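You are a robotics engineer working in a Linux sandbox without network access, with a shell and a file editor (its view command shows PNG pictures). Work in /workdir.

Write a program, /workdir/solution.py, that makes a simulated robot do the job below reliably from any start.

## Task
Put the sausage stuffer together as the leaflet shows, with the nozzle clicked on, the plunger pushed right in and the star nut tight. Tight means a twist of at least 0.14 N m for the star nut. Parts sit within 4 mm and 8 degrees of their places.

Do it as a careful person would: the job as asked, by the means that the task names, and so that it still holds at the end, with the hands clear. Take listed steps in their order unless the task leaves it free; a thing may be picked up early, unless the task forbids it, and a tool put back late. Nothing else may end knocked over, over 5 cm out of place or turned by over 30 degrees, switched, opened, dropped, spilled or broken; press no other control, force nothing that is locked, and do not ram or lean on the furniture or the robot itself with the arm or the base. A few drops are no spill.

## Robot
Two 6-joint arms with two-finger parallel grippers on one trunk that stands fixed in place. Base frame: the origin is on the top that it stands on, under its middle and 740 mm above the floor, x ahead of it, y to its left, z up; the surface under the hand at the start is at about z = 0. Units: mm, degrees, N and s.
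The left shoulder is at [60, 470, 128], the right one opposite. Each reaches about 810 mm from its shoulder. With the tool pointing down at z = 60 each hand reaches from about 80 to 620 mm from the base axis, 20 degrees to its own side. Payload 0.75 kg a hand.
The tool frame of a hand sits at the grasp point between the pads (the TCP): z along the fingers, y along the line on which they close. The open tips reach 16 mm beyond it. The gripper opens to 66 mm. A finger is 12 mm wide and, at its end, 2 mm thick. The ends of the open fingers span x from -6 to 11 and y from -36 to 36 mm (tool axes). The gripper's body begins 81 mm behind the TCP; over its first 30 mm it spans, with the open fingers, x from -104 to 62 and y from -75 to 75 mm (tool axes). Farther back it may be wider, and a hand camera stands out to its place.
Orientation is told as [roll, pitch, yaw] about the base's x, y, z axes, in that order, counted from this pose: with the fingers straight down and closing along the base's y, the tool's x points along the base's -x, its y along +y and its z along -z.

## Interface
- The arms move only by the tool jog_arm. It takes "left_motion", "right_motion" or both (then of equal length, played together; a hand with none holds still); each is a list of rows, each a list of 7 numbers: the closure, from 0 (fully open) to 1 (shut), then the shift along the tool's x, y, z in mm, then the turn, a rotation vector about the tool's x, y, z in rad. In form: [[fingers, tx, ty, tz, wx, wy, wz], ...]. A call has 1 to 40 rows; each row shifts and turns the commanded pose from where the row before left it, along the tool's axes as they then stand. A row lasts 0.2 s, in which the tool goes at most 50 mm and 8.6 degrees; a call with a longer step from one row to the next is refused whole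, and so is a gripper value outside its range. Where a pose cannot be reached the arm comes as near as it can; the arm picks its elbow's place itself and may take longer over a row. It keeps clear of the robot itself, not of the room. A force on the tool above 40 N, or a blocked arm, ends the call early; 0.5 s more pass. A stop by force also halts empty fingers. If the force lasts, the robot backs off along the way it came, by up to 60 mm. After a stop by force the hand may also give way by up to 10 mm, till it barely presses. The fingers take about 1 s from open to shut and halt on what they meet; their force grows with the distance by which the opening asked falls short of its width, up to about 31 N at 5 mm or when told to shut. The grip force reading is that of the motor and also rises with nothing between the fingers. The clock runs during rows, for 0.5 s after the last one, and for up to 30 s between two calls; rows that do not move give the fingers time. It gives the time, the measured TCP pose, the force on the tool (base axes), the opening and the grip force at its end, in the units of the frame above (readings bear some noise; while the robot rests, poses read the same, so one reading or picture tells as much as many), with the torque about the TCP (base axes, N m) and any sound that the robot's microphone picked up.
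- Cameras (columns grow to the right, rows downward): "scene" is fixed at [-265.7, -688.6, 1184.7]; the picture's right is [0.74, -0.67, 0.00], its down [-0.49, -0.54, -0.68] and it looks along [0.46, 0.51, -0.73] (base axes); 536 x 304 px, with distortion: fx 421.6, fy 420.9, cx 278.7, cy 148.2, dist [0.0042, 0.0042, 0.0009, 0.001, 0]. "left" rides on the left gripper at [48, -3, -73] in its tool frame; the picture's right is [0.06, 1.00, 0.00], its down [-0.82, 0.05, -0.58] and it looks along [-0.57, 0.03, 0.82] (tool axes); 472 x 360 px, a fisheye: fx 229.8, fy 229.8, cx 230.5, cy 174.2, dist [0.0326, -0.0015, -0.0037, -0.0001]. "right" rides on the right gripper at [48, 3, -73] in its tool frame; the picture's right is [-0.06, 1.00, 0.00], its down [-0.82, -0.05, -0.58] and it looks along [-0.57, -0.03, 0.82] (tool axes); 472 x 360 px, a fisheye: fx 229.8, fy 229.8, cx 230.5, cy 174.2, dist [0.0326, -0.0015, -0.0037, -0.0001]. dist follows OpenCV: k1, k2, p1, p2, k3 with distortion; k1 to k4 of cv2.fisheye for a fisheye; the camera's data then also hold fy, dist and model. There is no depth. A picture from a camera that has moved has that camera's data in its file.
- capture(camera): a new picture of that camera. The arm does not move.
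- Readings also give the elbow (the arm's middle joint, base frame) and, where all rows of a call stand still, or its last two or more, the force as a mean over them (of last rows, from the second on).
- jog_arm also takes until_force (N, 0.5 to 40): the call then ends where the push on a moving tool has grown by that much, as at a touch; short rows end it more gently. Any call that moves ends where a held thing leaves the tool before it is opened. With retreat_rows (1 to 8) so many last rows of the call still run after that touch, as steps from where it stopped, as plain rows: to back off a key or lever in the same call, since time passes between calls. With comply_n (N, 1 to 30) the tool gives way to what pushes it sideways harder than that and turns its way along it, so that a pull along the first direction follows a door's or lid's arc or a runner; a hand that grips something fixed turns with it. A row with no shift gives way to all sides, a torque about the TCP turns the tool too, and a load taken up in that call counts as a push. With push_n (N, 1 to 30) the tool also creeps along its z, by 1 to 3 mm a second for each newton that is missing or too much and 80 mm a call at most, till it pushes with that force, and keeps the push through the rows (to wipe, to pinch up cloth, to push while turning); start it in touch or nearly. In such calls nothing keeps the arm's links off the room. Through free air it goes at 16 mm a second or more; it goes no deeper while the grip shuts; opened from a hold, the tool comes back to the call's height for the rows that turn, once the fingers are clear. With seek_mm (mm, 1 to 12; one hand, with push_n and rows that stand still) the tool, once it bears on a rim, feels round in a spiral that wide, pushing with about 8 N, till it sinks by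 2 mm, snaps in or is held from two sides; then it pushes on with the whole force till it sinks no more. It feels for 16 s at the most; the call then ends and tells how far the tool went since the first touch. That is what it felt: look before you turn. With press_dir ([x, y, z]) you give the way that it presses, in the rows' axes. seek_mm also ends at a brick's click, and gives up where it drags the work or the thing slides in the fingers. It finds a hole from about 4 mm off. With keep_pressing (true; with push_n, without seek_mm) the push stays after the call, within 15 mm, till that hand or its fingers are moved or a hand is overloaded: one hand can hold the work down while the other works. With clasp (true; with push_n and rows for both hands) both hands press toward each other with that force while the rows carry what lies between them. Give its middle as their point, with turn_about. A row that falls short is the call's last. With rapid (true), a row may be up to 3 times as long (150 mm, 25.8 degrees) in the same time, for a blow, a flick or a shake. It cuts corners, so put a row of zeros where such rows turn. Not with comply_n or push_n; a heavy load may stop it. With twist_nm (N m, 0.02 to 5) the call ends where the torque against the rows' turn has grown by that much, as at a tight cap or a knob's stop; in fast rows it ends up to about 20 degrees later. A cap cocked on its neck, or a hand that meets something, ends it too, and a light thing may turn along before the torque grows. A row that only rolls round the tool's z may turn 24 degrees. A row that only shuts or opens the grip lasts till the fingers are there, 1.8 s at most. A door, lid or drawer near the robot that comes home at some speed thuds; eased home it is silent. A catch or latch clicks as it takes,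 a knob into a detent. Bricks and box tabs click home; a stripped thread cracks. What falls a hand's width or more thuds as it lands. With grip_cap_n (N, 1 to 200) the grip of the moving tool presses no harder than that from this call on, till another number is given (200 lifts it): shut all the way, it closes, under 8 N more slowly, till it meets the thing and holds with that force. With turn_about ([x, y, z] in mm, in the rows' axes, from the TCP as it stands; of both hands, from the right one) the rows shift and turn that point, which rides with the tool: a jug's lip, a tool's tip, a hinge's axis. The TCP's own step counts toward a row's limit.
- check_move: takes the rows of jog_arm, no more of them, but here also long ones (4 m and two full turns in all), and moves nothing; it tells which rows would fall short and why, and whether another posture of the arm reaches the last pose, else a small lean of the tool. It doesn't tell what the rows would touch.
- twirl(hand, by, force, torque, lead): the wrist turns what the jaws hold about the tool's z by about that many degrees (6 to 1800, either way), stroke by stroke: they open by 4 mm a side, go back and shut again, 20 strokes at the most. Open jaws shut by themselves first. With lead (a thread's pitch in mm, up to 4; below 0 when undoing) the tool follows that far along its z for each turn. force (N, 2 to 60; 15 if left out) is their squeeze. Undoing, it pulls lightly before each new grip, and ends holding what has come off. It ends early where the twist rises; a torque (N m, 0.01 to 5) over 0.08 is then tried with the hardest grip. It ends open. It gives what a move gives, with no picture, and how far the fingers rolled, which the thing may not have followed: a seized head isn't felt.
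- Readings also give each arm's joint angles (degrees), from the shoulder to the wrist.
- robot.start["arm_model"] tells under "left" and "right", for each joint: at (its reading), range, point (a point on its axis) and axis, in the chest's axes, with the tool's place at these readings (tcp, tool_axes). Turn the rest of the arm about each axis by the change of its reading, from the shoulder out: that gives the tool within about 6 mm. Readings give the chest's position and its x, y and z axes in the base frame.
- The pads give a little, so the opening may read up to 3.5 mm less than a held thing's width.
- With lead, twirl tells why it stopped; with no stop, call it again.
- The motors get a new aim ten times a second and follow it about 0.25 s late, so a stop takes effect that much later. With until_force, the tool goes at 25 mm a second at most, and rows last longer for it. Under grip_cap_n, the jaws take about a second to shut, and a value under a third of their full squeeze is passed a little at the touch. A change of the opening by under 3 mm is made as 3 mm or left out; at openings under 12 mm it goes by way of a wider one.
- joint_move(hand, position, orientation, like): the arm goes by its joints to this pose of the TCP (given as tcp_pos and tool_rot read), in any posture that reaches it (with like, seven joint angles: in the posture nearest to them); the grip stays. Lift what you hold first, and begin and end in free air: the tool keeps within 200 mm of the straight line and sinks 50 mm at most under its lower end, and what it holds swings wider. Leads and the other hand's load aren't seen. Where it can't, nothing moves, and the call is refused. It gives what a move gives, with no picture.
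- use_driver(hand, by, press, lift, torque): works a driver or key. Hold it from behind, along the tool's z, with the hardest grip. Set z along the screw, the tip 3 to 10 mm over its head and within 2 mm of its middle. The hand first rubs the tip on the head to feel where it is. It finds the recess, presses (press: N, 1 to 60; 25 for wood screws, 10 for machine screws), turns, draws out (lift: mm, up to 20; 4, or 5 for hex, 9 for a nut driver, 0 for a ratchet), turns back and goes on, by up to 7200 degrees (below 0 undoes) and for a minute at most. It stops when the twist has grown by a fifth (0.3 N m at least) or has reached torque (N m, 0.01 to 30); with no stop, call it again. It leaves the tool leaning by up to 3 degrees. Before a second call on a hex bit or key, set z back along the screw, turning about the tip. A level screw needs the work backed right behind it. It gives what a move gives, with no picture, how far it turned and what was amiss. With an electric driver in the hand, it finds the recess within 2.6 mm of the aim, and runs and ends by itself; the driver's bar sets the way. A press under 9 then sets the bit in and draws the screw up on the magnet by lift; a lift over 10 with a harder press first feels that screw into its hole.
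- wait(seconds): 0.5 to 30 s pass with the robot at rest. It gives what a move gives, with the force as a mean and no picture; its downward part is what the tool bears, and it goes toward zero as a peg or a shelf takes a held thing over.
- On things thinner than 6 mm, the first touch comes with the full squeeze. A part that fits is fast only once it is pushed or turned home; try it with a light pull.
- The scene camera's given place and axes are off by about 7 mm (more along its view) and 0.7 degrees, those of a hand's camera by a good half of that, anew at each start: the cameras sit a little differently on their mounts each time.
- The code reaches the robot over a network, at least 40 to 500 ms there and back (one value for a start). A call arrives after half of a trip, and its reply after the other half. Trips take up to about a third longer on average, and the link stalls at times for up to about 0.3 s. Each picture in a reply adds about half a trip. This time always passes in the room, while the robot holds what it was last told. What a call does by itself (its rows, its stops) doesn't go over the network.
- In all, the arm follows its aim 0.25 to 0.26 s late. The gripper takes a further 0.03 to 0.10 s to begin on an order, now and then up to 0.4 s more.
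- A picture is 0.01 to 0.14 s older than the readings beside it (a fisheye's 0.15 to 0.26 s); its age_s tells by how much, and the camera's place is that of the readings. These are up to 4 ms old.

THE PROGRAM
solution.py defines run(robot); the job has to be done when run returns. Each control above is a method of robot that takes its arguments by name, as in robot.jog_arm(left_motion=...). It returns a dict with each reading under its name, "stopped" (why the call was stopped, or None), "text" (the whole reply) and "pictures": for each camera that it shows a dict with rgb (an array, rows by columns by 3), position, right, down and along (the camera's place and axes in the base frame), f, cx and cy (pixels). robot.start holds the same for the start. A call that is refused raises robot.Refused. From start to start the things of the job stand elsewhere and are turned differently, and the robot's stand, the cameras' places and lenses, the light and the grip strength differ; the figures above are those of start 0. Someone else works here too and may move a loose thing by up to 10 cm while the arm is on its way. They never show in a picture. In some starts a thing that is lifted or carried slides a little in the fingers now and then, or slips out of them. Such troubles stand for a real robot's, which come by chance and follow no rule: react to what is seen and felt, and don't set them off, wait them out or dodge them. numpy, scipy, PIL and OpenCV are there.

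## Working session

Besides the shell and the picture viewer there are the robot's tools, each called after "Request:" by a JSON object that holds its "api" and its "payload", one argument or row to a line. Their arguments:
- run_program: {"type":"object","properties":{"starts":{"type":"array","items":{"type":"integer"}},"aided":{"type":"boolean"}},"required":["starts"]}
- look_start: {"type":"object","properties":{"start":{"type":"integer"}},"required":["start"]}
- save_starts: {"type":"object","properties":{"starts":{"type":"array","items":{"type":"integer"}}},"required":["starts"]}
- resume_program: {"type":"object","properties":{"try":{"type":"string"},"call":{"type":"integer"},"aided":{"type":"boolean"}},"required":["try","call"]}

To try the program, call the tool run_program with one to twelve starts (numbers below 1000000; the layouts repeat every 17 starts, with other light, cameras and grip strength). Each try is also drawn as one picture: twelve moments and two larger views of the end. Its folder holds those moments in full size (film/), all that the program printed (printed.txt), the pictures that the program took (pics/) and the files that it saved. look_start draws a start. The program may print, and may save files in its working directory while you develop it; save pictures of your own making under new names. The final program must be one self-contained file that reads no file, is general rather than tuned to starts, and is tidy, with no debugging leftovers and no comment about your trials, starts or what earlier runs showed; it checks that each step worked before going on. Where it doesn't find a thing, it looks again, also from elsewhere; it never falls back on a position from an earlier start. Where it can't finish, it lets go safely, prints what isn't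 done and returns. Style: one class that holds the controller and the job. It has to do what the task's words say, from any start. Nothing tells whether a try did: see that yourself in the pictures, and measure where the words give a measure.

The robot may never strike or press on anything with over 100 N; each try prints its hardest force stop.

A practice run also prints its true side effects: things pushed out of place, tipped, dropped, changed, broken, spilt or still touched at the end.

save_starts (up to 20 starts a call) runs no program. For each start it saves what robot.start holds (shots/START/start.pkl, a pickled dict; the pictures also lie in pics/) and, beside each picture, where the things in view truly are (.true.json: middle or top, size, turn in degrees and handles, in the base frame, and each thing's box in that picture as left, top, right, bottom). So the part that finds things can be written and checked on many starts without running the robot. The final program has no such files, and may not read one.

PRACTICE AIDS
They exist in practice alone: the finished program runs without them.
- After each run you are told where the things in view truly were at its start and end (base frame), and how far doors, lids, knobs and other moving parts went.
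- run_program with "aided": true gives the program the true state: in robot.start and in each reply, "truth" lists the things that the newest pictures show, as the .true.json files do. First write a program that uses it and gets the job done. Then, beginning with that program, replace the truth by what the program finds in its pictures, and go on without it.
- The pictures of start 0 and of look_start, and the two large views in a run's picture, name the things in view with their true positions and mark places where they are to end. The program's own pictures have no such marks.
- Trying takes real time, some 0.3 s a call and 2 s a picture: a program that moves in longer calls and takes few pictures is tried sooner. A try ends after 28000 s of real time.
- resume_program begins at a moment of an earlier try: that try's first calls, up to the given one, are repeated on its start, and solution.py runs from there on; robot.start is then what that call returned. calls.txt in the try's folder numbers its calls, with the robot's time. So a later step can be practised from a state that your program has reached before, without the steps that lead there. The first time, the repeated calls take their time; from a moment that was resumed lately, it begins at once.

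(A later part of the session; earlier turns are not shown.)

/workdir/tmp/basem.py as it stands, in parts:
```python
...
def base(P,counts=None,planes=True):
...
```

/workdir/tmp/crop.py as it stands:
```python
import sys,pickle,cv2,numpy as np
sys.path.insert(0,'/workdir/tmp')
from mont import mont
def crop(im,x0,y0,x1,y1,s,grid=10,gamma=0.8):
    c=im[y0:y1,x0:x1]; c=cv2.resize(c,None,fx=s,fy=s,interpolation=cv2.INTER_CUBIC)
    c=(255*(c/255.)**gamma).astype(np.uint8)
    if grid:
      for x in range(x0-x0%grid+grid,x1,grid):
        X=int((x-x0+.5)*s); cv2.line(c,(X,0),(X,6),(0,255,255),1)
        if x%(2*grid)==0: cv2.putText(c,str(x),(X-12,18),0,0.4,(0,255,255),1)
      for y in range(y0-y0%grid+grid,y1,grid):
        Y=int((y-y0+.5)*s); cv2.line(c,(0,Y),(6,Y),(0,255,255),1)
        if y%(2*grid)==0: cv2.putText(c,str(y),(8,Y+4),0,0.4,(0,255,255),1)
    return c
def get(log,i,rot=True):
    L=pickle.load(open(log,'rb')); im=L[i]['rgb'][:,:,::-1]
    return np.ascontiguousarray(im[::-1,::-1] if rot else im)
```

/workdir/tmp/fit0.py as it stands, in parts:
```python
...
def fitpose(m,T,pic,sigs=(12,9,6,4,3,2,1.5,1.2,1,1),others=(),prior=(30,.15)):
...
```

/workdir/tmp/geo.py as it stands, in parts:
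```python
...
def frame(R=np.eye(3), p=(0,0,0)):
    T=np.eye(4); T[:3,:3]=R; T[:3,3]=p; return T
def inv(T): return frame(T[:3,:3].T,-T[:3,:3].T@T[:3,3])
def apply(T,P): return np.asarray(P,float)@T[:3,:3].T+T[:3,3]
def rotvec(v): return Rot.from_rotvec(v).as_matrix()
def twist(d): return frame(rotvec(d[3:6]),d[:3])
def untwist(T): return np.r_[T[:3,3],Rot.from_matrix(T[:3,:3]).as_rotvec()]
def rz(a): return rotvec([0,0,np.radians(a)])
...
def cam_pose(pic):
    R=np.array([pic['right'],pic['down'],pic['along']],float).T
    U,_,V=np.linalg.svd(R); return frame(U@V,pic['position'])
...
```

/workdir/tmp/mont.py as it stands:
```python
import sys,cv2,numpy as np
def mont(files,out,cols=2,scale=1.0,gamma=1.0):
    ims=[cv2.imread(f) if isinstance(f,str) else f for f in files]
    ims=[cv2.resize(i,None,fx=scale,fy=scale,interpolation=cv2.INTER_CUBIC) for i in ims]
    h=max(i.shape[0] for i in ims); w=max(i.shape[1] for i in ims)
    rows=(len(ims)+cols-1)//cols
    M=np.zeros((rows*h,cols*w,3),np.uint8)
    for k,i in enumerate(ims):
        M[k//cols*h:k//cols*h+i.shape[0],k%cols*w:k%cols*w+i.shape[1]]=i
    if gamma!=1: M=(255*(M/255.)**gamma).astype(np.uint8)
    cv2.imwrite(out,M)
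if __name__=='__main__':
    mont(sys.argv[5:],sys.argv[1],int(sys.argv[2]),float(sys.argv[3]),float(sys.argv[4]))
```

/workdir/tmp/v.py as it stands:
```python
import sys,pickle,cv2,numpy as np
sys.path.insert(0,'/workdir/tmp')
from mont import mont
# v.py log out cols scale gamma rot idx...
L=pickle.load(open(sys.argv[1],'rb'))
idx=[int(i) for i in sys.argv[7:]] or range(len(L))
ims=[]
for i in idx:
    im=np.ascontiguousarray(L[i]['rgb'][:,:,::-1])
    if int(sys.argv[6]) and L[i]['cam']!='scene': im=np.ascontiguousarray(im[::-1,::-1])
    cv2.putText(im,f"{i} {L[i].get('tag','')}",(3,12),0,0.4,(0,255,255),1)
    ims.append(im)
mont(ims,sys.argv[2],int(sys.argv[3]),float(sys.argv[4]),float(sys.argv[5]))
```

```bash
cd /workdir; grep "^left" runs/005_start4/printed.txt | cut -c1-200; python3 tmp/v.py runs/005_start6/log.pkl tmp/a.png 5 0.8 0.8 1 $(seq 21 35) $(seq 57 66)
```

```text
left go [299.1 211.  147.7] [  0.2   4.1 -77. ] err [ 0.6 -0.3  4.1] [-0.2 -0.5  0.4] None F [0.7, -0.3, 2.1] J [48.6, 2.6, 0.0, 101.7, -2.5, 78.8, -27.6] t 17.6
left go [207.6  69.2 153.8] [  0.3 -11.4   5.8] err [-0.6  2.5 -4.8] [ 0.4  0.2 -0.5] None F [-1.7, 5.2, -1.4] J [75.0, 12.9, 0.0, 89.0, -11.4, 77.1, 82.6] t 22.7
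left go [247.8 160.6 168.9] [  0.7  10.3 -29.1] err [ 1.3 -3.  -4.1] [ 0.3 -0.   0.4] None F [2.7, -4.9, 0.1] J [56.6, 8.5, 0.0, 92.0, 4.0, 89.2, 27.4] t 26.6
left go [182.1 101.8 188.4] [  0.7  -1.9 -35.9] err [-2.5  5.  -4.4] [ 1.5  0.6 -0.4] None F [0.7, -1.3, -2.6] J [72.6, 5.3, 0.0, 91.9, -1.5, 83.4, 36.4] t 30.1
left go [266.3 140.6 189.3] [ -3.    8.9 -35.3] err [ 1.1 -0.9  9. ] [-1.7 -0.8  0.4] None F [-3.1, 5.6, -2.5] J [54.7, 9.6, 0.0, 83.8, 6.2, 92.0, 19.7] t 33.6
left go [258.9 158.4 169.5] [  1.9  -6.2 -80.6] err [-0.  -1.8 -4.2] [0.8 0.9 0.1] None F [3.2, -5.3, 0.1] J [57.0, 0.1, 0.0, 102.2, 1.1, 72.6, -23.7] t 37.8
left go [173.7  90.4 155.3] [  1.8  -7.2 -10.1] err [2.3 5.2 4.4] [-0.6 -0.8 -2.5] None F [-0.4, 5.5, -2.0] J [76.8, 5.9, 0.0, 96.2, -8.1, 75.8, 66.1] t 42.7
left go [219.4 144.9 193.7] [  0.5  -2.8 -48.5] err [-0.1 -3.5 -6.7] [ 0.7  0.2 -0.1] None F [1.3, -2.7, -0.9] J [64.9, 0.4, 0.0, 97.4, -1.4, 80.4, 16.5] t 46.6
left go [253.2 205.8 200.5] [ -1.7   8.1 -77. ] err [-0.9  0.8 -1.9] [0.  0.7 0.1] None F [-0.3, -0.6, -3.2] J [54.5, -0.3, 0.0, 96.5, -1.0, 92.4, -22.4] t 50.3
left go [243.1 196.2 163.6] [ -0.3 -15.7 -70.7] err [ 2.9 -1.   5.3] [-0.2 -0.3 -0.2] None F [2.8, -4.3, 1.2] J [53.0, -13.5, 0.0, 117.5, 5.6, 60.9, -20.1] t 53.8
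left go [225.2 156.5 153.8] [ -2.2 -14.1 -49.4] err [-1.4  2.7 -0.2] [-0.1  0.1  0.1] None F [-1.8, 4.7, 0.0] J [62.8, -8.4, 0.0, 115.2, -1.2, 59.1, 13.6] t 57.3
left go [280.5 194.2 213.6] [  0.1   9.7 -80.8] err [-2.8 -2.5  1.5] [-0.5 -0.2  0.2] None F [-3.6, 4.4, -2.3] J [54.3, 4.3, 0.0, 87.7, -4.2, 96.2, -26.5] t 61.4
left go [214.6  70.5 162.6] [ 2.5 -8.2 -9.3] err [ 2.1  2.6 -2.3] [ 0.6 -0.1 -0.1] None F [-2.4, 5.9, -1.4] J [72.5, 13.2, 0.0, 86.1, -8.8, 79.9, 64.6] t 66.3
left go [200.9 167.9 160.2] [ -2.4 -11.7  -1.5] err [ 1.3 -4.6 -1.3] [-0.1  0.2  0. ] None F [1.5, -5.4, 0.5] J [70.9, -6.6, 0.0, 111.7, -10.5, 68.8, 72.4] t 69.8
left go [221.6  57.6 202.1] [0.2 1.9 1.7] err [-1.5  4.7  3.4] [-0.3 -0.6 -0.1] None F [-1.7, 6.0, -2.2] J [68.0, 15.9, 0.0, 73.1, 1.3, 91.3, 69.5] t 73.4
left go [246.   47.1 171.7] [ 0.3  5.8 12.6] err [ 0.9  0.6 -0.5] [0.4 0.2 0. ] None F [-2.4, 6.8, -0.9] J [63.7, 22.3, 0.0, 70.1, 5.6, 89.8, 76.2] t 76.5
left go [246.8  47.2 200. ] [ 0.7  6.  12.7] err [ 0.3 -0.8 -1.4] [-0.2 -0.1  0. ] None F [-3.9, 6.8, -2.6] J [63.7, 22.4, 0.0, 64.8, 5.7, 94.6, 76.7] t 79.4
left go [100. 159. 200.] [  0.   0. -30.] err [ 35.6 -29.6  -4.3] [ 0.8  1.4 10.5] None F [1.5, -6.1, 2.5] J [76.7, -1.0, 0.0, 97.5, 1.4, 84.6, 57.0] t 81.5
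left go [100.  204.7 144. ] [  0.  10. -90.] err [ 33.8 -69.4  48.8] [-6.8 -4.9 65.2] None F [1.7, -5.4, 1.4] J [76.7, -1.7, 0.0, 98.8, 1.4, 84.5, 51.9] t 82.7
left go [ 59.9 228.5 116. ] [  0. -15. -60.] err [ 73.6 -92.7  76.8] [12.1 12.7 35.2] None F [0.3, -5.1, 1.1] J [76.7, -1.8, 0.0, 98.9, 1.5, 84.5, 51.9] t 85.6
left go [ 82.4 169.2 152.7] [  0.  25. -30.] err [ 0.7 -0.8  5. ] [-1.6 -0.8 -0.3] None F [-0.3, -0.6, 0.9] J [74.6, 1.0, 0.0, 105.7, 16.9, 90.0, 41.5] t 89.1
left go [ 25.6 159.  122.8] [  0. -10.   0.] err [51.1  9.1 25.6] [  8.6  31.  -26.7] None F [0.8, -5.3, -0.8] J [76.6, 0.8, 0.0, 107.3, 15.7, 87.4, 46.1] t 92.0
left go [ 65.6 118.  139.6] [ 0.  5. 50.] err [11.5 46.1  8.2] [ -2.3  16.3 -70.3] None F [1.9, -5.5, -0.1] J [76.7, 0.1, 0.0, 107.9, 15.8, 85.3, 52.8] t 95.1
left go [ 77.  164.2 200. ] [  1.9  20.2 -20.3] err [ -0.9   2.8 -48.4] [0.4 0.2 0.1] None F [1.4, -0.3, -3.5] J [76.7, -0.4, 0.0, 107.9, 15.8, 86.2, 53.2] t 98.0
left go [195. 370. 200.] [  0.   0. -30.] err [-1.1 -3.5  3. ] [-1.3  0.1 -0. ] None F [1.7, -1.1, 2.3] J [36.3, -37.0, 0.0, 127.2, 1.2, 89.1, 6.3] t 100.7
left go [195.  403.  104.8] [  0.  10. -90.] err [0.2 0.2 2.4] [-0.4 -0.2  0.7] None F [0.4, -0.4, 2.9] J [36.6, -32.7, 0.0, 143.9, -8.1, 74.6, -50.3] t 103.3
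left go [166.3 419.6  84.8] [  0. -15. -60.] err [ 23.9 -11.9  16. ] [ 19.1   5.1 -23.2] None F [3.7, -2.1, 1.9] J [31.7, -36.6, 0.0, 146.9, -4.6, 71.7, -50.4] t 106.7
left go [181.9 377.6 111.1] [ -0.  25. -30.] err [-2.9  1.3 -1. ] [-0.   0.  -0.5] None F [-3.6, 2.1, -2.1] J [34.9, -17.0, 0.0, 135.1, 1.9, 86.9, 3.9] t 111.2
left go [141.8 370.   89.6] [  0. -10.   0.] err [16.7  0.9  9. ] [  3.8  13.8 -11.4] None F [1.9, -1.6, 1.6] J [44.7, -34.9, 0.0, 146.5, 0.3, 73.1, 32.9] t 114.9
left go [170.2 340.5 101.7] [ 0.  5. 50.] err [-2.2  4.4 -1.7] [ 0.3  0.3 -0.4] None F [-1.8, 2.3, -0.9] J [43.2, -32.9, 0.0, 145.1, 5.4, 68.0, 90.8] t 119.4
left go [168.4 344.4 200. ] [ 0.3  5.  49.7] err [-0.9 -2.2 -4. ] [-0.   0.3  0.2] None F [0.4, 0.3, -2.5] J [43.6, -37.1, 0.0, 128.7, 5.3, 88.6, 93.3] t 122.9
left go [376. 300. 200.] [  0.   0. -30.] err [-2.   0.8  7. ] [-0.2 -0.1  0.1] None F [-5.0, 3.1, -2.3] J [28.3, -0.5, 0.0, 94.7, 0.1, 85.6, -1.7] t 126.3
left go [376.  328.8  76.7] [  0.  10. -90.] err [ 6.2 -2.9  4.4] [-0.5 -0.4  0.4] None F [0.9, 0.8, 2.1] J [28.9, 8.0, 0.0, 109.5, -9.2, 67.1, -56.7] t 129.0
left go [351.2 343.   59.3] [  0. -15. -60.] err [-1.   1.3 -5.6] [ 0.8  0.8 -0.7] None F [4.6, -1.9, -1.0] J [17.3, -3.2, 0.0, 130.9, 14.3, 43.3, -53.1] t 132.9
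left go [364.4 306.7  82.3] [ -0.  25. -30.] err [-1.   3.6  1.9] [-0.1 -0.7  0.2] None F [-5.5, 2.8, -0.9] J [28.3, 18.8, 0.0, 96.2, -0.9, 89.4, -1.3] t 137.2
left go [329.9 300.   63.5] [  0. -10.   0.] err [ 1.6 -1.4 -1.8] [-0.1  0.8 -0.1] None F [3.9, -2.7, -0.2] J [35.5, -2.2, 0.0, 127.0, -7.1, 47.8, 39.8] t 141.5
left go [354.4 274.3  74. ] [ 0.  5. 50.] err [-1.5  1.8  2.4] [ 0.4 -0.7 -0.5] None F [-4.6, 1.7, -0.9] J [31.1, 5.8, 0.0, 113.1, 4.8, 61.6, 78.3] t 145.8
left go [353.1 275.9 250. ] [-0.3  4.2 49.5] err [ 2.8 -2.1 -9.7] [0.5 1.2 0.1] None F [0.4, -0.4, -2.6] J [31.0, 0.2, 0.0, 87.6, 4.5, 93.8, 80.9] t 149.8
left go [300 440 320] [0. 0. 0.] err [-4.1  0.6  2.3] [-1.2 -0.6  0.7] None F [1.1, -0.9, -2.2] J [6.2, -20.6, 0.0, 92.7, 1.2, 107.2, 7.2] t 152.2
```

View /workdir/tmp/a.png

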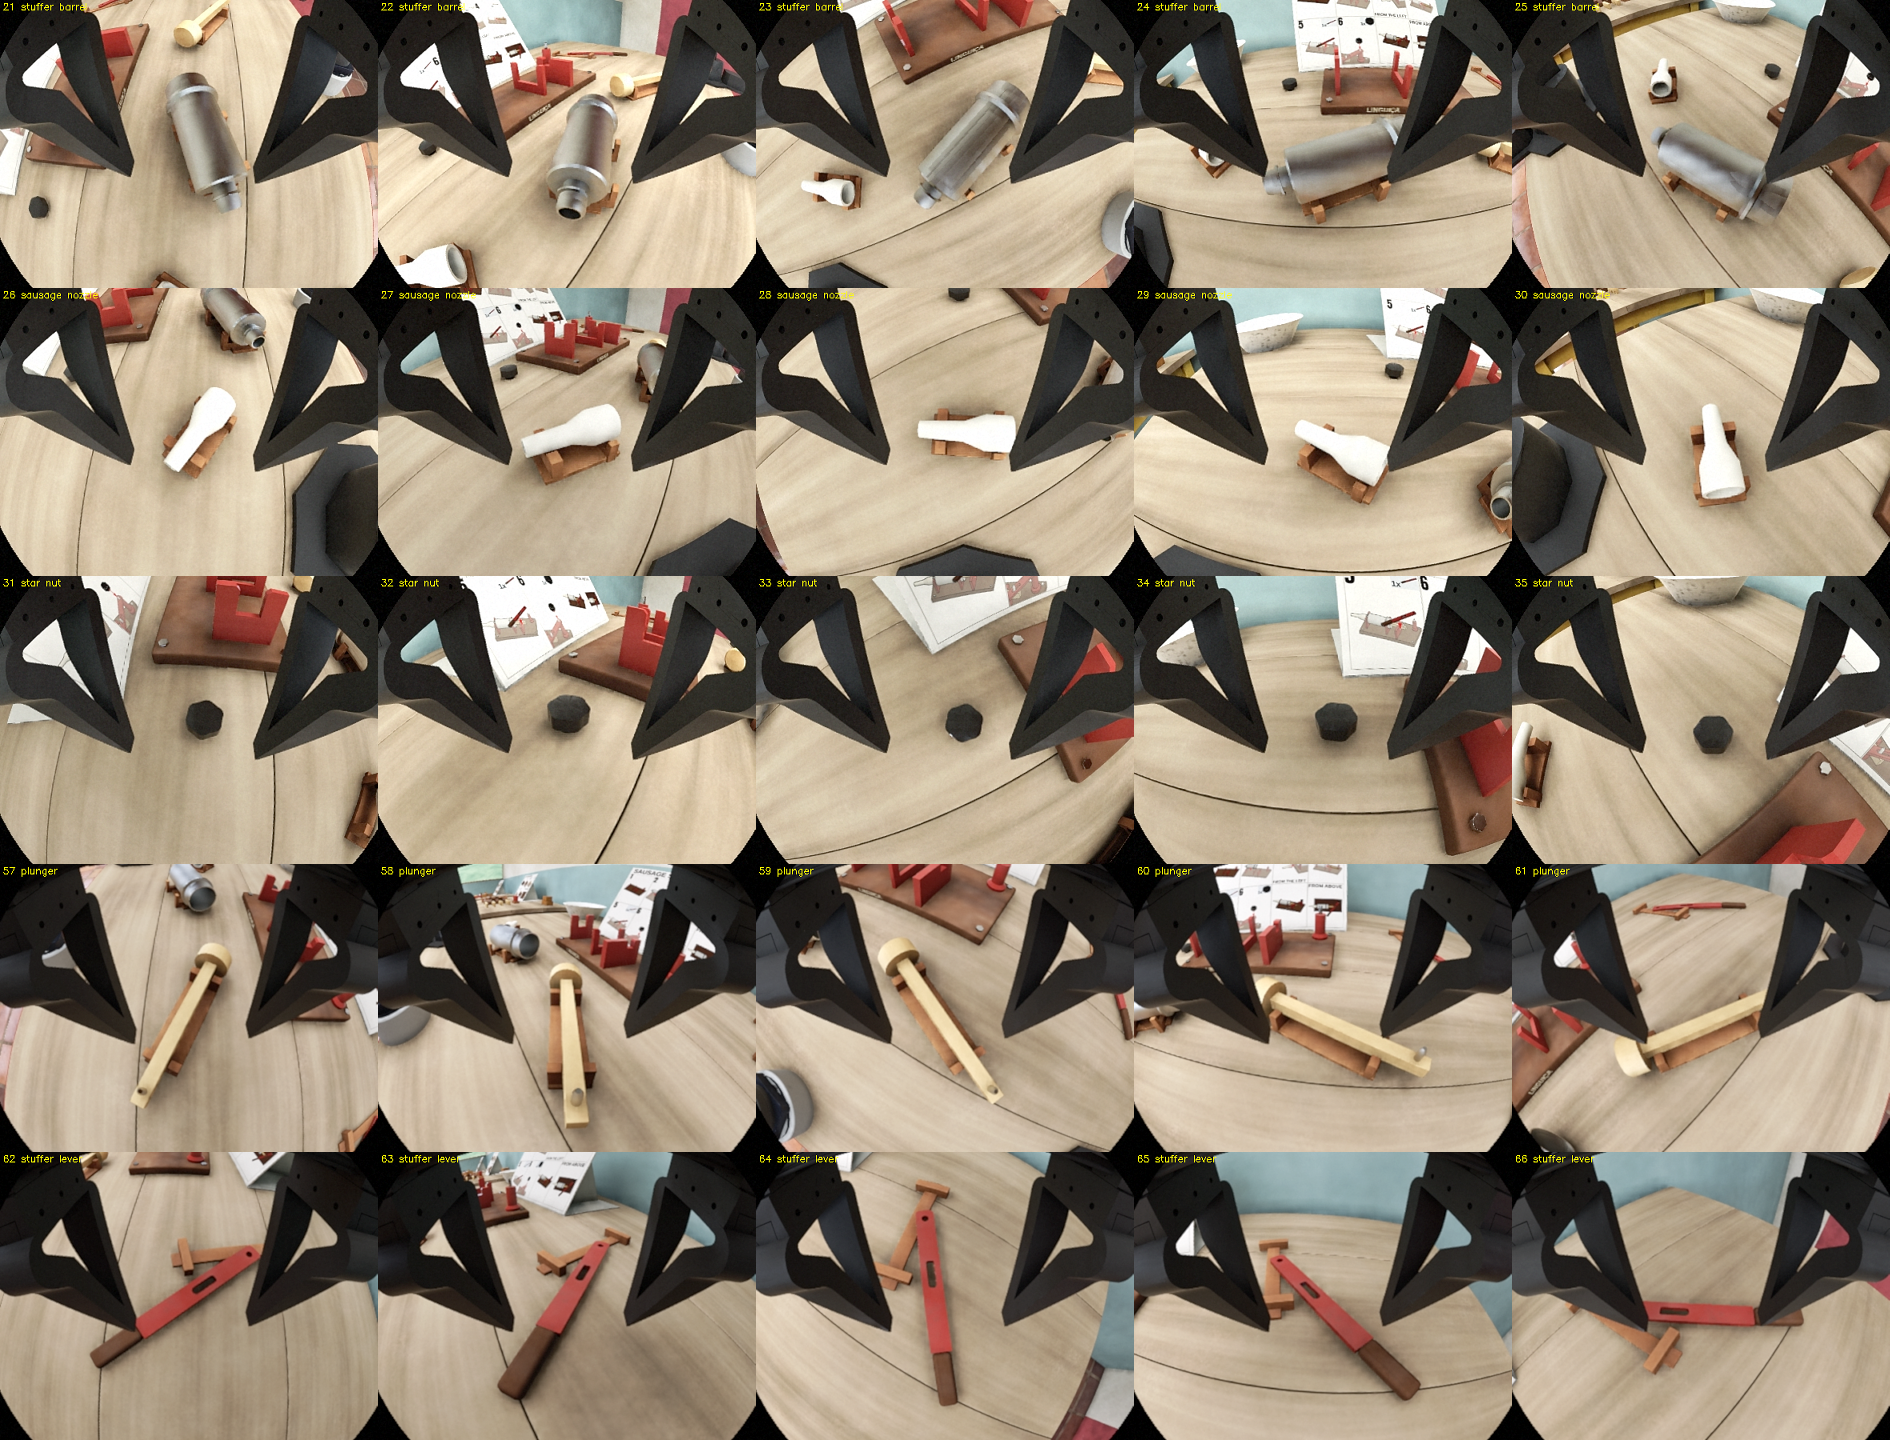

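```bash
cd /workdir; cat > tmp/t4.py <<'E'
import sys,pickle; sys.path.insert(0,'tmp')
from fit0 import *; from basem import *; from mont import mont
P,_=pickle.load(open('tmp/T5b.pkl','rb')); m=base(P)
rng=np.random.default_rng(0)
out=[]
for run,b in(('004_start5',(380,85)),('005_start4',(340,40)),('005_start6',(440,40))):
    L=pickle.load(open(f'runs/{run}/log.pkl','rb')); W=frame(rz(-90),(*b,0))
    for i,p in enumerate(L):
        if p['tag']!='base': continue
        C=cam_pose(p); r=[]
        for k in range(8):
            C1=C@twist(np.r_[0,0,0,rng.normal(0,.04,3)]*(k>0))
            T,q,rms=fitpose(m,inv(C1)@W,p,sigs=(16,12,9,9,6,6,4,4,3,3,2,2,1.5,1,1)); r.append((q,rms,T))
            if k>0 and sorted(x[0] for x in r)[-2]>max(.42,max(x[0] for x in r)-.01): break
        q,rms,T=max(r,key=lambda x:x[0]); Ct=W@inv(T)
        print(run,i,p['cam'],len(r),'%.2f %.2f'%(q,rms),np.round(Ct[:3,3]-C[:3,3],1),np.round(np.degrees(Rot.from_matrix(Ct[:3,:3]@C[:3,:3].T).as_rotvec()),1))
        out.append((run,i,T,q))
pickle.dump(out,open('tmp/cal.pkl','wb'))
E
time python3 tmp/t4.py
```

```text
004_start5 5 left 2 0.59 0.42 [-10.4 -13.6 -10. ] [ 4.  -3.4  0.3]
004_start5 6 left 2 0.45 0.43 [ -6.5 -13.4  -4.7] [ 2.3 -3.3 -0.5]
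004_start5 7 left 3 0.73 0.51 [ -8.3 -13.2  -2.3] [ 3.5 -2.6 -0.2]
004_start5 8 left 2 0.55 0.46 [ -8.4 -12.6  -5.4] [ 1.3 -3.8 -1.5]
004_start5 9 left 2 0.51 0.43 [-12.8 -15.6 -13.1] [ 3.3 -4.   0.9]
004_start5 10 left 2 0.69 0.40 [ -8.8 -16.1  -5.7] [ 2.1 -3.9 -0.3]
004_start5 11 left 6 0.73 0.49 [ -8.7 -15.   -2.7] [ 2.9 -3.2 -0.1]
004_start5 12 left 6 0.53 0.46 [ -9.7 -14.1  -6.2] [ 0.6 -4.1 -1.4]
004_start5 13 left 3 0.62 0.44 [-13.5 -20.8 -13.4] [ 2.7 -3.8  2.1]
004_start5 14 left 4 0.73 0.47 [-10.5 -18.4  -7.1] [ 1.7 -4.3  0.4]
004_start5 15 left 2 0.74 0.47 [-10.  -17.5  -3.8] [ 2.3 -3.7 -0.1]
004_start5 16 left 5 0.70 0.44 [-10.6 -16.9  -8.4] [ 0.7 -4.3 -0.9]
005_start4 5 left 2 0.79 0.50 [ 3.6  2.7 -6.6] [ 0.3 -0.5 -0.4]
005_start4 6 left 2 0.50 0.58 [-1.6 -1.3 -6.6] [ 0.2 -0.3 -0.4]
005_start4 7 left 2 0.59 0.48 [-1.   2.5 -6.5] [ 0.3 -0.5 -0.4]
005_start4 8 left 3 0.73 0.52 [-1.1  0.8 -6.4] [ 0.4 -0.6 -0.2]
005_start4 9 left 2 0.66 0.53 [-0.3  2.2 -6.5] [ 0.3 -0.6 -0.4]
005_start4 10 left 2 0.77 0.53 [ 4.   2.7 -8.3] [ 0.  -0.8 -0.4]
005_start4 11 left 3 0.58 0.57 [-1.1 -0.6 -7. ] [ 0.5 -0.5 -0.4]
005_start4 12 left 3 0.78 0.51 [ 1.   2.2 -6.9] [ 0.2 -0.6 -0.3]
005_start4 13 left 3 0.75 0.49 [ 3.3  3.7 -7.2] [ 0.1 -0.7 -0.4]
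005_start4 14 left 2 0.77 0.53 [ 3.3  2.2 -7.9] [ 0.3 -0.7 -0.4]
005_start4 15 left 2 0.73 0.58 [ 2.2  2.9 -9.5] [-0.  -0.7 -0.5]
005_start4 16 left 2 0.78 0.50 [ 4.8  3.9 -6.8] [ 0.1 -0.5 -0.4]
005_start4 17 left 2 0.58 0.58 [-0.9  0.5 -6.1] [ 0.2 -0.3 -0.5]
005_start4 18 left 3 0.51 0.60 [-1.9  0.3 -7.5] [ 0.1 -0.6 -0.4]
005_start4 19 left 3 0.57 0.51 [-1.  -1.2 -5.4] [ 0.2 -0.1 -0.3]
005_start4 20 left 2 0.56 0.51 [-1.6 -2.5 -5.6] [ 0.2 -0.1 -0.3]
005_start4 41 right 2 0.57 0.69 [ 0.6 -7.2 -4.2] [ 2.4  0.3 -0.1]
005_start4 42 right 2 0.60 0.50 [-2.1 -7.1 -0.4] [ 1.8  0.3 -0.1]
005_start4 43 right 3 0.73 0.49 [-2.  -6.4  1.1] [1.7 0.2 0. ]
005_start4 44 right 2 0.54 0.53 [-1.3 -6.9 -1.2] [ 2.   0.3 -0.1]
005_start4 45 right 2 0.63 0.49 [-2.2 -6.9 -0.9] [ 1.7  0.1 -0.2]
005_start4 46 right 2 0.52 0.52 [-2.  -5.9 -0.7] [ 1.7  0.2 -0.2]
005_start4 47 right 2 0.47 0.59 [ 2.2 -6.5 -3.2] [ 2.1  0.1 -0.2]
005_start4 48 right 2 0.65 0.59 [ 0.8 -7.9 -2.3] [2.2 0.2 0. ]
005_start4 49 right 2 0.62 0.68 [ 1.9 -7.4 -4.5] [2.6 0.1 0. ]
005_start4 50 right 3 0.68 0.59 [ 3.7 -7.5 -1.3] [2.  0.6 0.3]
005_start4 51 right 2 0.60 0.56 [ 0.5 -7.5 -1.1] [ 2.   0.3 -0.1]
005_start4 52 right 2 0.53 0.54 [-1.5 -7.3 -0.3] [ 1.9  0.3 -0.1]
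005_start4 53 right 3 0.64 0.56 [-3.6 -6.1 -0.7] [ 1.6  0.3 -0.2]
005_start4 54 right 2 0.60 0.62 [-1.6 -6.9 -1.7] [ 1.9  0.3 -0.2]
005_start4 55 right 2 0.76 0.54 [ 3.7 -7.2 -1.7] [2.1 0.8 0.3]
005_start4 56 right 2 0.56 0.56 [-1.5 -7.2 -0.8] [ 1.9  0.2 -0.3]
005_start6 5 left 3 0.81 0.46 [ 6.2  0.7 -3.2] [2.7 0.1 0.4]
005_start6 6 left 5 0.50 0.52 [ 8.4 -0.6 -4.5] [ 2.9 -0.6  0.8]
005_start6 7 left 5 0.47 0.39 [ 5.9  0.3 -3.7] [ 3.2 -0.2  0.4]
005_start6 8 left 2 0.67 0.47 [ 6.   0.4 -4.1] [ 3.1 -0.9  0.6]
005_start6 9 left 5 0.63 0.46 [ 6.2  0.3 -3.9] [ 3.1 -0.1  0.4]
005_start6 10 left 2 0.78 0.50 [ 6.4  2.2 -5.8] [ 2.3 -0.2  0.3]
005_start6 11 left 3 0.53 0.53 [ 7.5  0.4 -5.2] [ 3.  -0.9  0.6]
005_start6 12 left 3 0.72 0.48 [ 6.3  1.6 -4.5] [ 2.8 -0.5  0.5]
005_start6 13 left 2 0.77 0.48 [ 5.9  1.8 -4. ] [ 2.6 -0.5  0.7]
005_start6 14 left 3 0.76 0.50 [ 5.9  1.3 -5.9] [ 2.5  0.4 -0.1]
005_start6 15 left 3 0.68 0.53 [ 7.2  1.8 -6.4] [2.5 0.1 0.1]
005_start6 16 left 2 0.82 0.45 [ 7.2  1.8 -3.1] [ 2.5 -0.1  0.9]
005_start6 17 left 2 0.52 0.52 [ 7.5 -0.4 -4.4] [ 2.9 -0.7  0.9]
005_start6 18 left 8 0.41 0.52 [ 7.7  1.9 -6. ] [ 2.8 -0.4  0.4]
005_start6 19 left 2 0.58 0.46 [ 7.8 -2.  -3.9] [ 3.3 -0.1  1. ]
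005_start6 20 left 2 0.53 0.46 [ 7.2 -2.6 -5.3] [ 3.4 -0.1  0.8]
005_start6 41 right 3 0.57 0.72 [-2.6 -6.7 -0.2] [-1.8 -4.7  3.5]
005_start6 42 right 5 0.52 0.57 [-9.8 -1.8 -0.7] [-2.4 -5.3  2.3]
005_start6 43 right 2 0.66 0.56 [-13.4   4.4  -1.8] [-2.4 -4.4  0.7]
005_start6 44 right 4 0.52 0.58 [-9.7 -2.2 -0.7] [-2.  -5.   2.7]
005_start6 45 right 3 0.51 0.56 [-9.7 -2.   0.7] [-2.7 -5.1  2.5]
005_start6 46 right 2 0.42 0.62 [-12.6   2.2  -2.2] [-2.3 -4.9  1.5]
005_start6 47 right 8 0.39 0.62 [-1.9 -5.1  0.5] [-2.9 -4.   2.9]
005_start6 48 right 2 0.58 0.58 [-8.7 -1.8  0.8] [-2.2 -4.7  1.6]
005_start6 49 right 2 0.59 0.75 [-1.2 -5.7  2.2] [-2.3 -4.6  3.5]
005_start6 50 right 3 0.62 0.60 [-6.5 -1.5  4.7] [-2.5 -3.9  1.1]
005_start6 51 right 3 0.51 0.55 [-7.6 -2.7  2. ] [-2.6 -4.9  2.5]
005_start6 52 right 4 0.56 0.59 [-11.1   0.5  -2.4] [-2.3 -4.8  2.4]
005_start6 53 right 6 0.54 0.60 [-8.4 -1.5  1.7] [-2.6 -5.1  3. ]
005_start6 54 right 4 0.59 0.67 [-7.6 -4.3  0.1] [-1.9 -4.9  3.9]
005_start6 55 right 4 0.76 0.56 [-6.7 -2.   5.8] [-2.2 -4.2  1.1]
005_start6 56 right 2 0.50 0.66 [-7. -5. -2.] [-2.1 -5.1  2.9]
real	0m35.785s
user	0m34.624s
sys	0m1.182s
```

```bash
cd /workdir; cat > tmp/kin.py <<'E'
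from geo import *
R0=np.diag([-1.,1,-1])
def rpy(r,p,y): return Rot.from_euler('xyz',[r,p,y],degrees=True).as_matrix()@R0
SIDE={'left':-1,'right':1}
LINKS=[((0,0,0),2),((0,0,0),1),((60,0,300),1),((0,0,200),2),((0,0,100),1),((0,0,100),2)]
def chain(h,q):
    s=SIDE[h]; T=frame(p=(60,-470*s,128)); F=[]
    for (p,a),x in zip(LINKS,q):
        T=T@frame(rotvec(np.eye(3)[a]*np.radians(x)*(s if a==2 else 1)),p); F.append(T)
    return F+[T@frame(p=(0,0,99.7))]
def joints(read,h): return np.delete(np.array(read[h+'_joint angles'],float),2)
def tool(read,h): return frame(rpy(*read[h+'_tool_rot']),read[h+'_tcp_pos'])
def gravity(h,F):
    # torque about each joint in N m
    ms=[(1,(15,0,220),0.8),(2,(0,0,100),0.32),(3,(0,0,50),0.41),(4,(0,0,40),0.11),(5,(-10,0,10),0.55)]
    t=np.zeros(6)
    for j in range(6):
        a=F[j][:3,LINKS[j][1]]*(SIDE[h] if LINKS[j][1]==2 else 1)
        for k,c,m in ms:
            if k>=j: t[j]+=a@np.cross(apply(F[k],c)-F[j][:3,3],[0,0,-9.81*m])/1000
    return t
E
cat > tmp/t5.py <<'E'
import sys,pickle; sys.path.insert(0,'tmp')
from kin import *
from scipy.optimize import least_squares
np.set_printoptions(suppress=True,linewidth=200,precision=2)
cal=pickle.load(open('tmp/cal.pkl','rb'))
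for run,b in(('004_start5',(380,85)),('005_start4',(340,40)),('005_start6',(440,40))):
    L=pickle.load(open(f'runs/{run}/log.pkl','rb')); D=[]
    for r,i,T,q in cal:
        if r!=run: continue
        p=L[i]; h=p['cam']; q=joints(p['read'],h); F=chain(h,q); Tt=tool(p['read'],h)
        D.append((h,q,F,Tt,cam_pose(p),T,gravity(h,F)))
    for h in('left','right'):
        e=np.array([untwist(inv(d[2][-1])@d[3]) for d in D if d[0]==h]); 
        if len(e): print(h,'fk err',e.mean(0)*[1,1,1,57,57,57],e.std(0)*[1,1,1,57,57,57]); e=np.array([untwist(inv(d[3])@d[4]) for d in D if d[0]==h]); print('mount',e.mean(0).round(4).tolist(),e.std(0)*[1,1,1,57,57,57])
    for mode in (0,1):
      def res(x,raw=False):
        W=frame(rz(-90+x[2]),(b[0]+x[0],b[1]+x[1],x[3])); o=[]
        for h,q,F,Tt,C,T,g in D:
            y=x[5:23] if h=='left' else x[23:]
            Ct=chain(h,q+y[:6]+mode*y[12:18]*g)[-1]@inv(F[-1])@Tt@frame(p=y[6:9])@inv(Tt)@C@frame(rotvec(np.radians(y[9:12])))
            Ts=T.copy(); Ts[:3,3]*=1+x[4]/100
            e=untwist(inv(W)@Ct@Ts); o.append(e*[1,1,1,57.3,57.3,57.3])
        o=np.array(o)
        if raw: return o
        return np.r_[(o/[.4,.4,.4,.15,.15,.1]).ravel(),x/np.r_[30,30,3,.5,3,([3]*6+[4]*3+[.5]*3+[1]*6)*2]]
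      x=least_squares(res,np.zeros(41),loss='soft_l1').x; o=res(x,True)
      print(run,mode,'base',x[:5],'\n L',x[5:23],'\n R',x[23:],'\n rms',np.sqrt((o**2).mean(0)))
    #print(o)
E
time python3 tmp/t5.py
```

```text
left fk err [ 0.29  0.01 -0.17  0.03 -0.05 -0.03] [0.24 0.32 0.18 0.03 0.04 0.05]
mount [47.4763, -3.1252, -73.5647, -0.4899, -0.4616, 1.4597] [0.26 0.3  0.22 0.06 0.11 0.06]
004_start5 0 base [12.64 11.51 -0.12 -0.07 -0.69] 
 L [ 1.4   0.7   0.06 -4.54 -2.    2.16 -1.61  1.3   0.61  0.2   0.03 -0.08  0.    0.    0.    0.    0.    0.  ] 
 R [0. 0. 0. 0. 0. 0. 0. 0. 0. 0. 0. 0. 0. 0. 0. 0. 0. 0.] 
 rms [0.74 0.57 0.68 0.1  0.18 0.34]
004_start5 1 base [13.02 11.39 -0.14 -0.04 -0.76] 
 L [ 1.39  0.83 -0.93 -4.57 -2.07  2.13 -1.78  1.38  0.15  0.22  0.02 -0.09 -0.   -0.01  0.31 -0.35 -0.34 -0.02] 
 R [0. 0. 0. 0. 0. 0. 0. 0. 0. 0. 0. 0. 0. 0. 0. 0. 0. 0.] 
 rms [0.75 0.52 0.69 0.1  0.18 0.33]
left fk err [ 0.36  0.08  0.12  0.02 -0.04 -0.03] [0.22 0.37 0.26 0.03 0.05 0.04]
mount [47.3423, -3.1573, -73.9564, -0.4904, -0.4608, 1.4606] [0.3  0.24 0.21 0.05 0.04 0.03]
right fk err [ 0.35 -0.13 -0.14  0.01 -0.04  0.03] [0.2  0.32 0.24 0.04 0.06 0.05]
mount [47.0576, 4.0925, -73.0872, -0.4699, -0.4984, 1.5753] [0.55 0.32 0.2  0.03 0.06 0.03]
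005_start4 0 base [-0.61  6.56  0.27  0.67 -0.72] 
 L [-0.18 -0.29  0.79 -0.55 -0.66 -0.2   3.88  2.63  5.37  0.09  0.13  0.06 -0.   -0.    0.   -0.   -0.   -0.  ] 
 R [-0.12 -0.21  0.17  1.2  -1.25 -0.42  0.85 -2.63  2.53 -0.42  0.06  0.03  0.    0.    0.    0.    0.    0.  ] 
 rms [0.45 0.44 0.53 0.15 0.17 0.11]
005_start4 1 base [-1.38  7.21  0.31  0.86 -0.75] 
 L [-0.13 -0.56  1.07 -0.57 -0.64 -0.11  3.92  2.58  5.47  0.07  0.11  0.05 -0.    0.02 -0.04  0.39 -0.03 -0.03] 
 R [-0.07  0.09  0.82  1.27 -1.41 -0.41  1.01 -2.41  0.86 -0.47  0.02  0.   -0.   -0.03 -0.17 -0.15 -0.94 -0.01] 
 rms [0.47 0.35 0.55 0.15 0.16 0.11]
left fk err [ 0.27  0.04 -0.03  0.   -0.03 -0.07] [0.27 0.31 0.25 0.04 0.05 0.04]
mount [47.8524, -3.1085, -73.628, -0.4895, -0.4607, 1.4587] [0.24 0.22 0.14 0.03 0.05 0.03]
right fk err [ 0.21 -0.01 -0.29 -0.01 -0.06  0.03] [0.15 0.37 0.24 0.04 0.05 0.04]
mount [46.7913, 2.7436, -73.1054, -0.4695, -0.4967, 1.5737] [0.19 0.47 0.19 0.05 0.03 0.03]
005_start6 0 base [-7.52  7.56  0.72  0.17 -0.5 ] 
 L [ 0.16 -0.09  0.67 -1.85  1.56  1.48  0.46  0.13  3.82 -0.11  0.3   0.13 -0.    0.   -0.   -0.    0.    0.  ] 
 R [ 2.7   0.29 -0.32 -4.78 -0.59 -0.42  6.94  1.48 -1.76 -0.36 -0.42 -0.27  0.    0.    0.    0.    0.    0.  ] 
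 rms [0.43 0.4  0.43 0.19 0.23 0.11]
005_start6 1 base [-6.75  7.69  0.81  0.14 -0.56] 
 L [ 0.08  0.26  1.08 -1.84  1.56  1.49  0.37 -0.    3.5  -0.16  0.3   0.13 -0.   -0.04 -0.15  0.13 -0.3  -0.05] 
 R [ 2.59  0.82  0.03 -4.74 -0.74 -0.59  7.14  1.22 -3.41 -0.39 -0.43 -0.29  0.   -0.04 -0.12 -0.52 -0.57 -0.  ] 
 rms [0.43 0.34 0.41 0.19 0.22 0.11]
real	0m24.139s
user	0m34.383s
sys	0m0.178s
```

```bash
cd /workdir; python3 -c "
import sys; sys.path.insert(0,'tmp')
from crop import *
l='runs/005_start6/log.pkl'; l4='runs/005_start4/log.pkl'
mont([crop(get(l,22),180,100,340,290,4),crop(get(l,23),180,90,350,280,4),crop(get(l,24),160,120,350,300,4)],'tmp/a.png',3)
mont([crop(get(l,27),170,130,320,250,4),crop(get(l,30),190,135,340,285,4),crop(get(l,22),20,290,150,360,5),crop(get(l4,32),190,130,290,220,6,gamma=.5),crop(get(l4,34),200,130,300,220,6,gamma=.5),crop(get(l,32),190,130,290,220,6,gamma=.5)],'tmp/b.png',3)
mont([crop(get(l,58),170,100,300,340,4),crop(get(l,60),130,120,390,280,3),crop(get(l,64),150,20,290,330,3)],'tmp/c.png',3)
"
```

```text
(no output)
```

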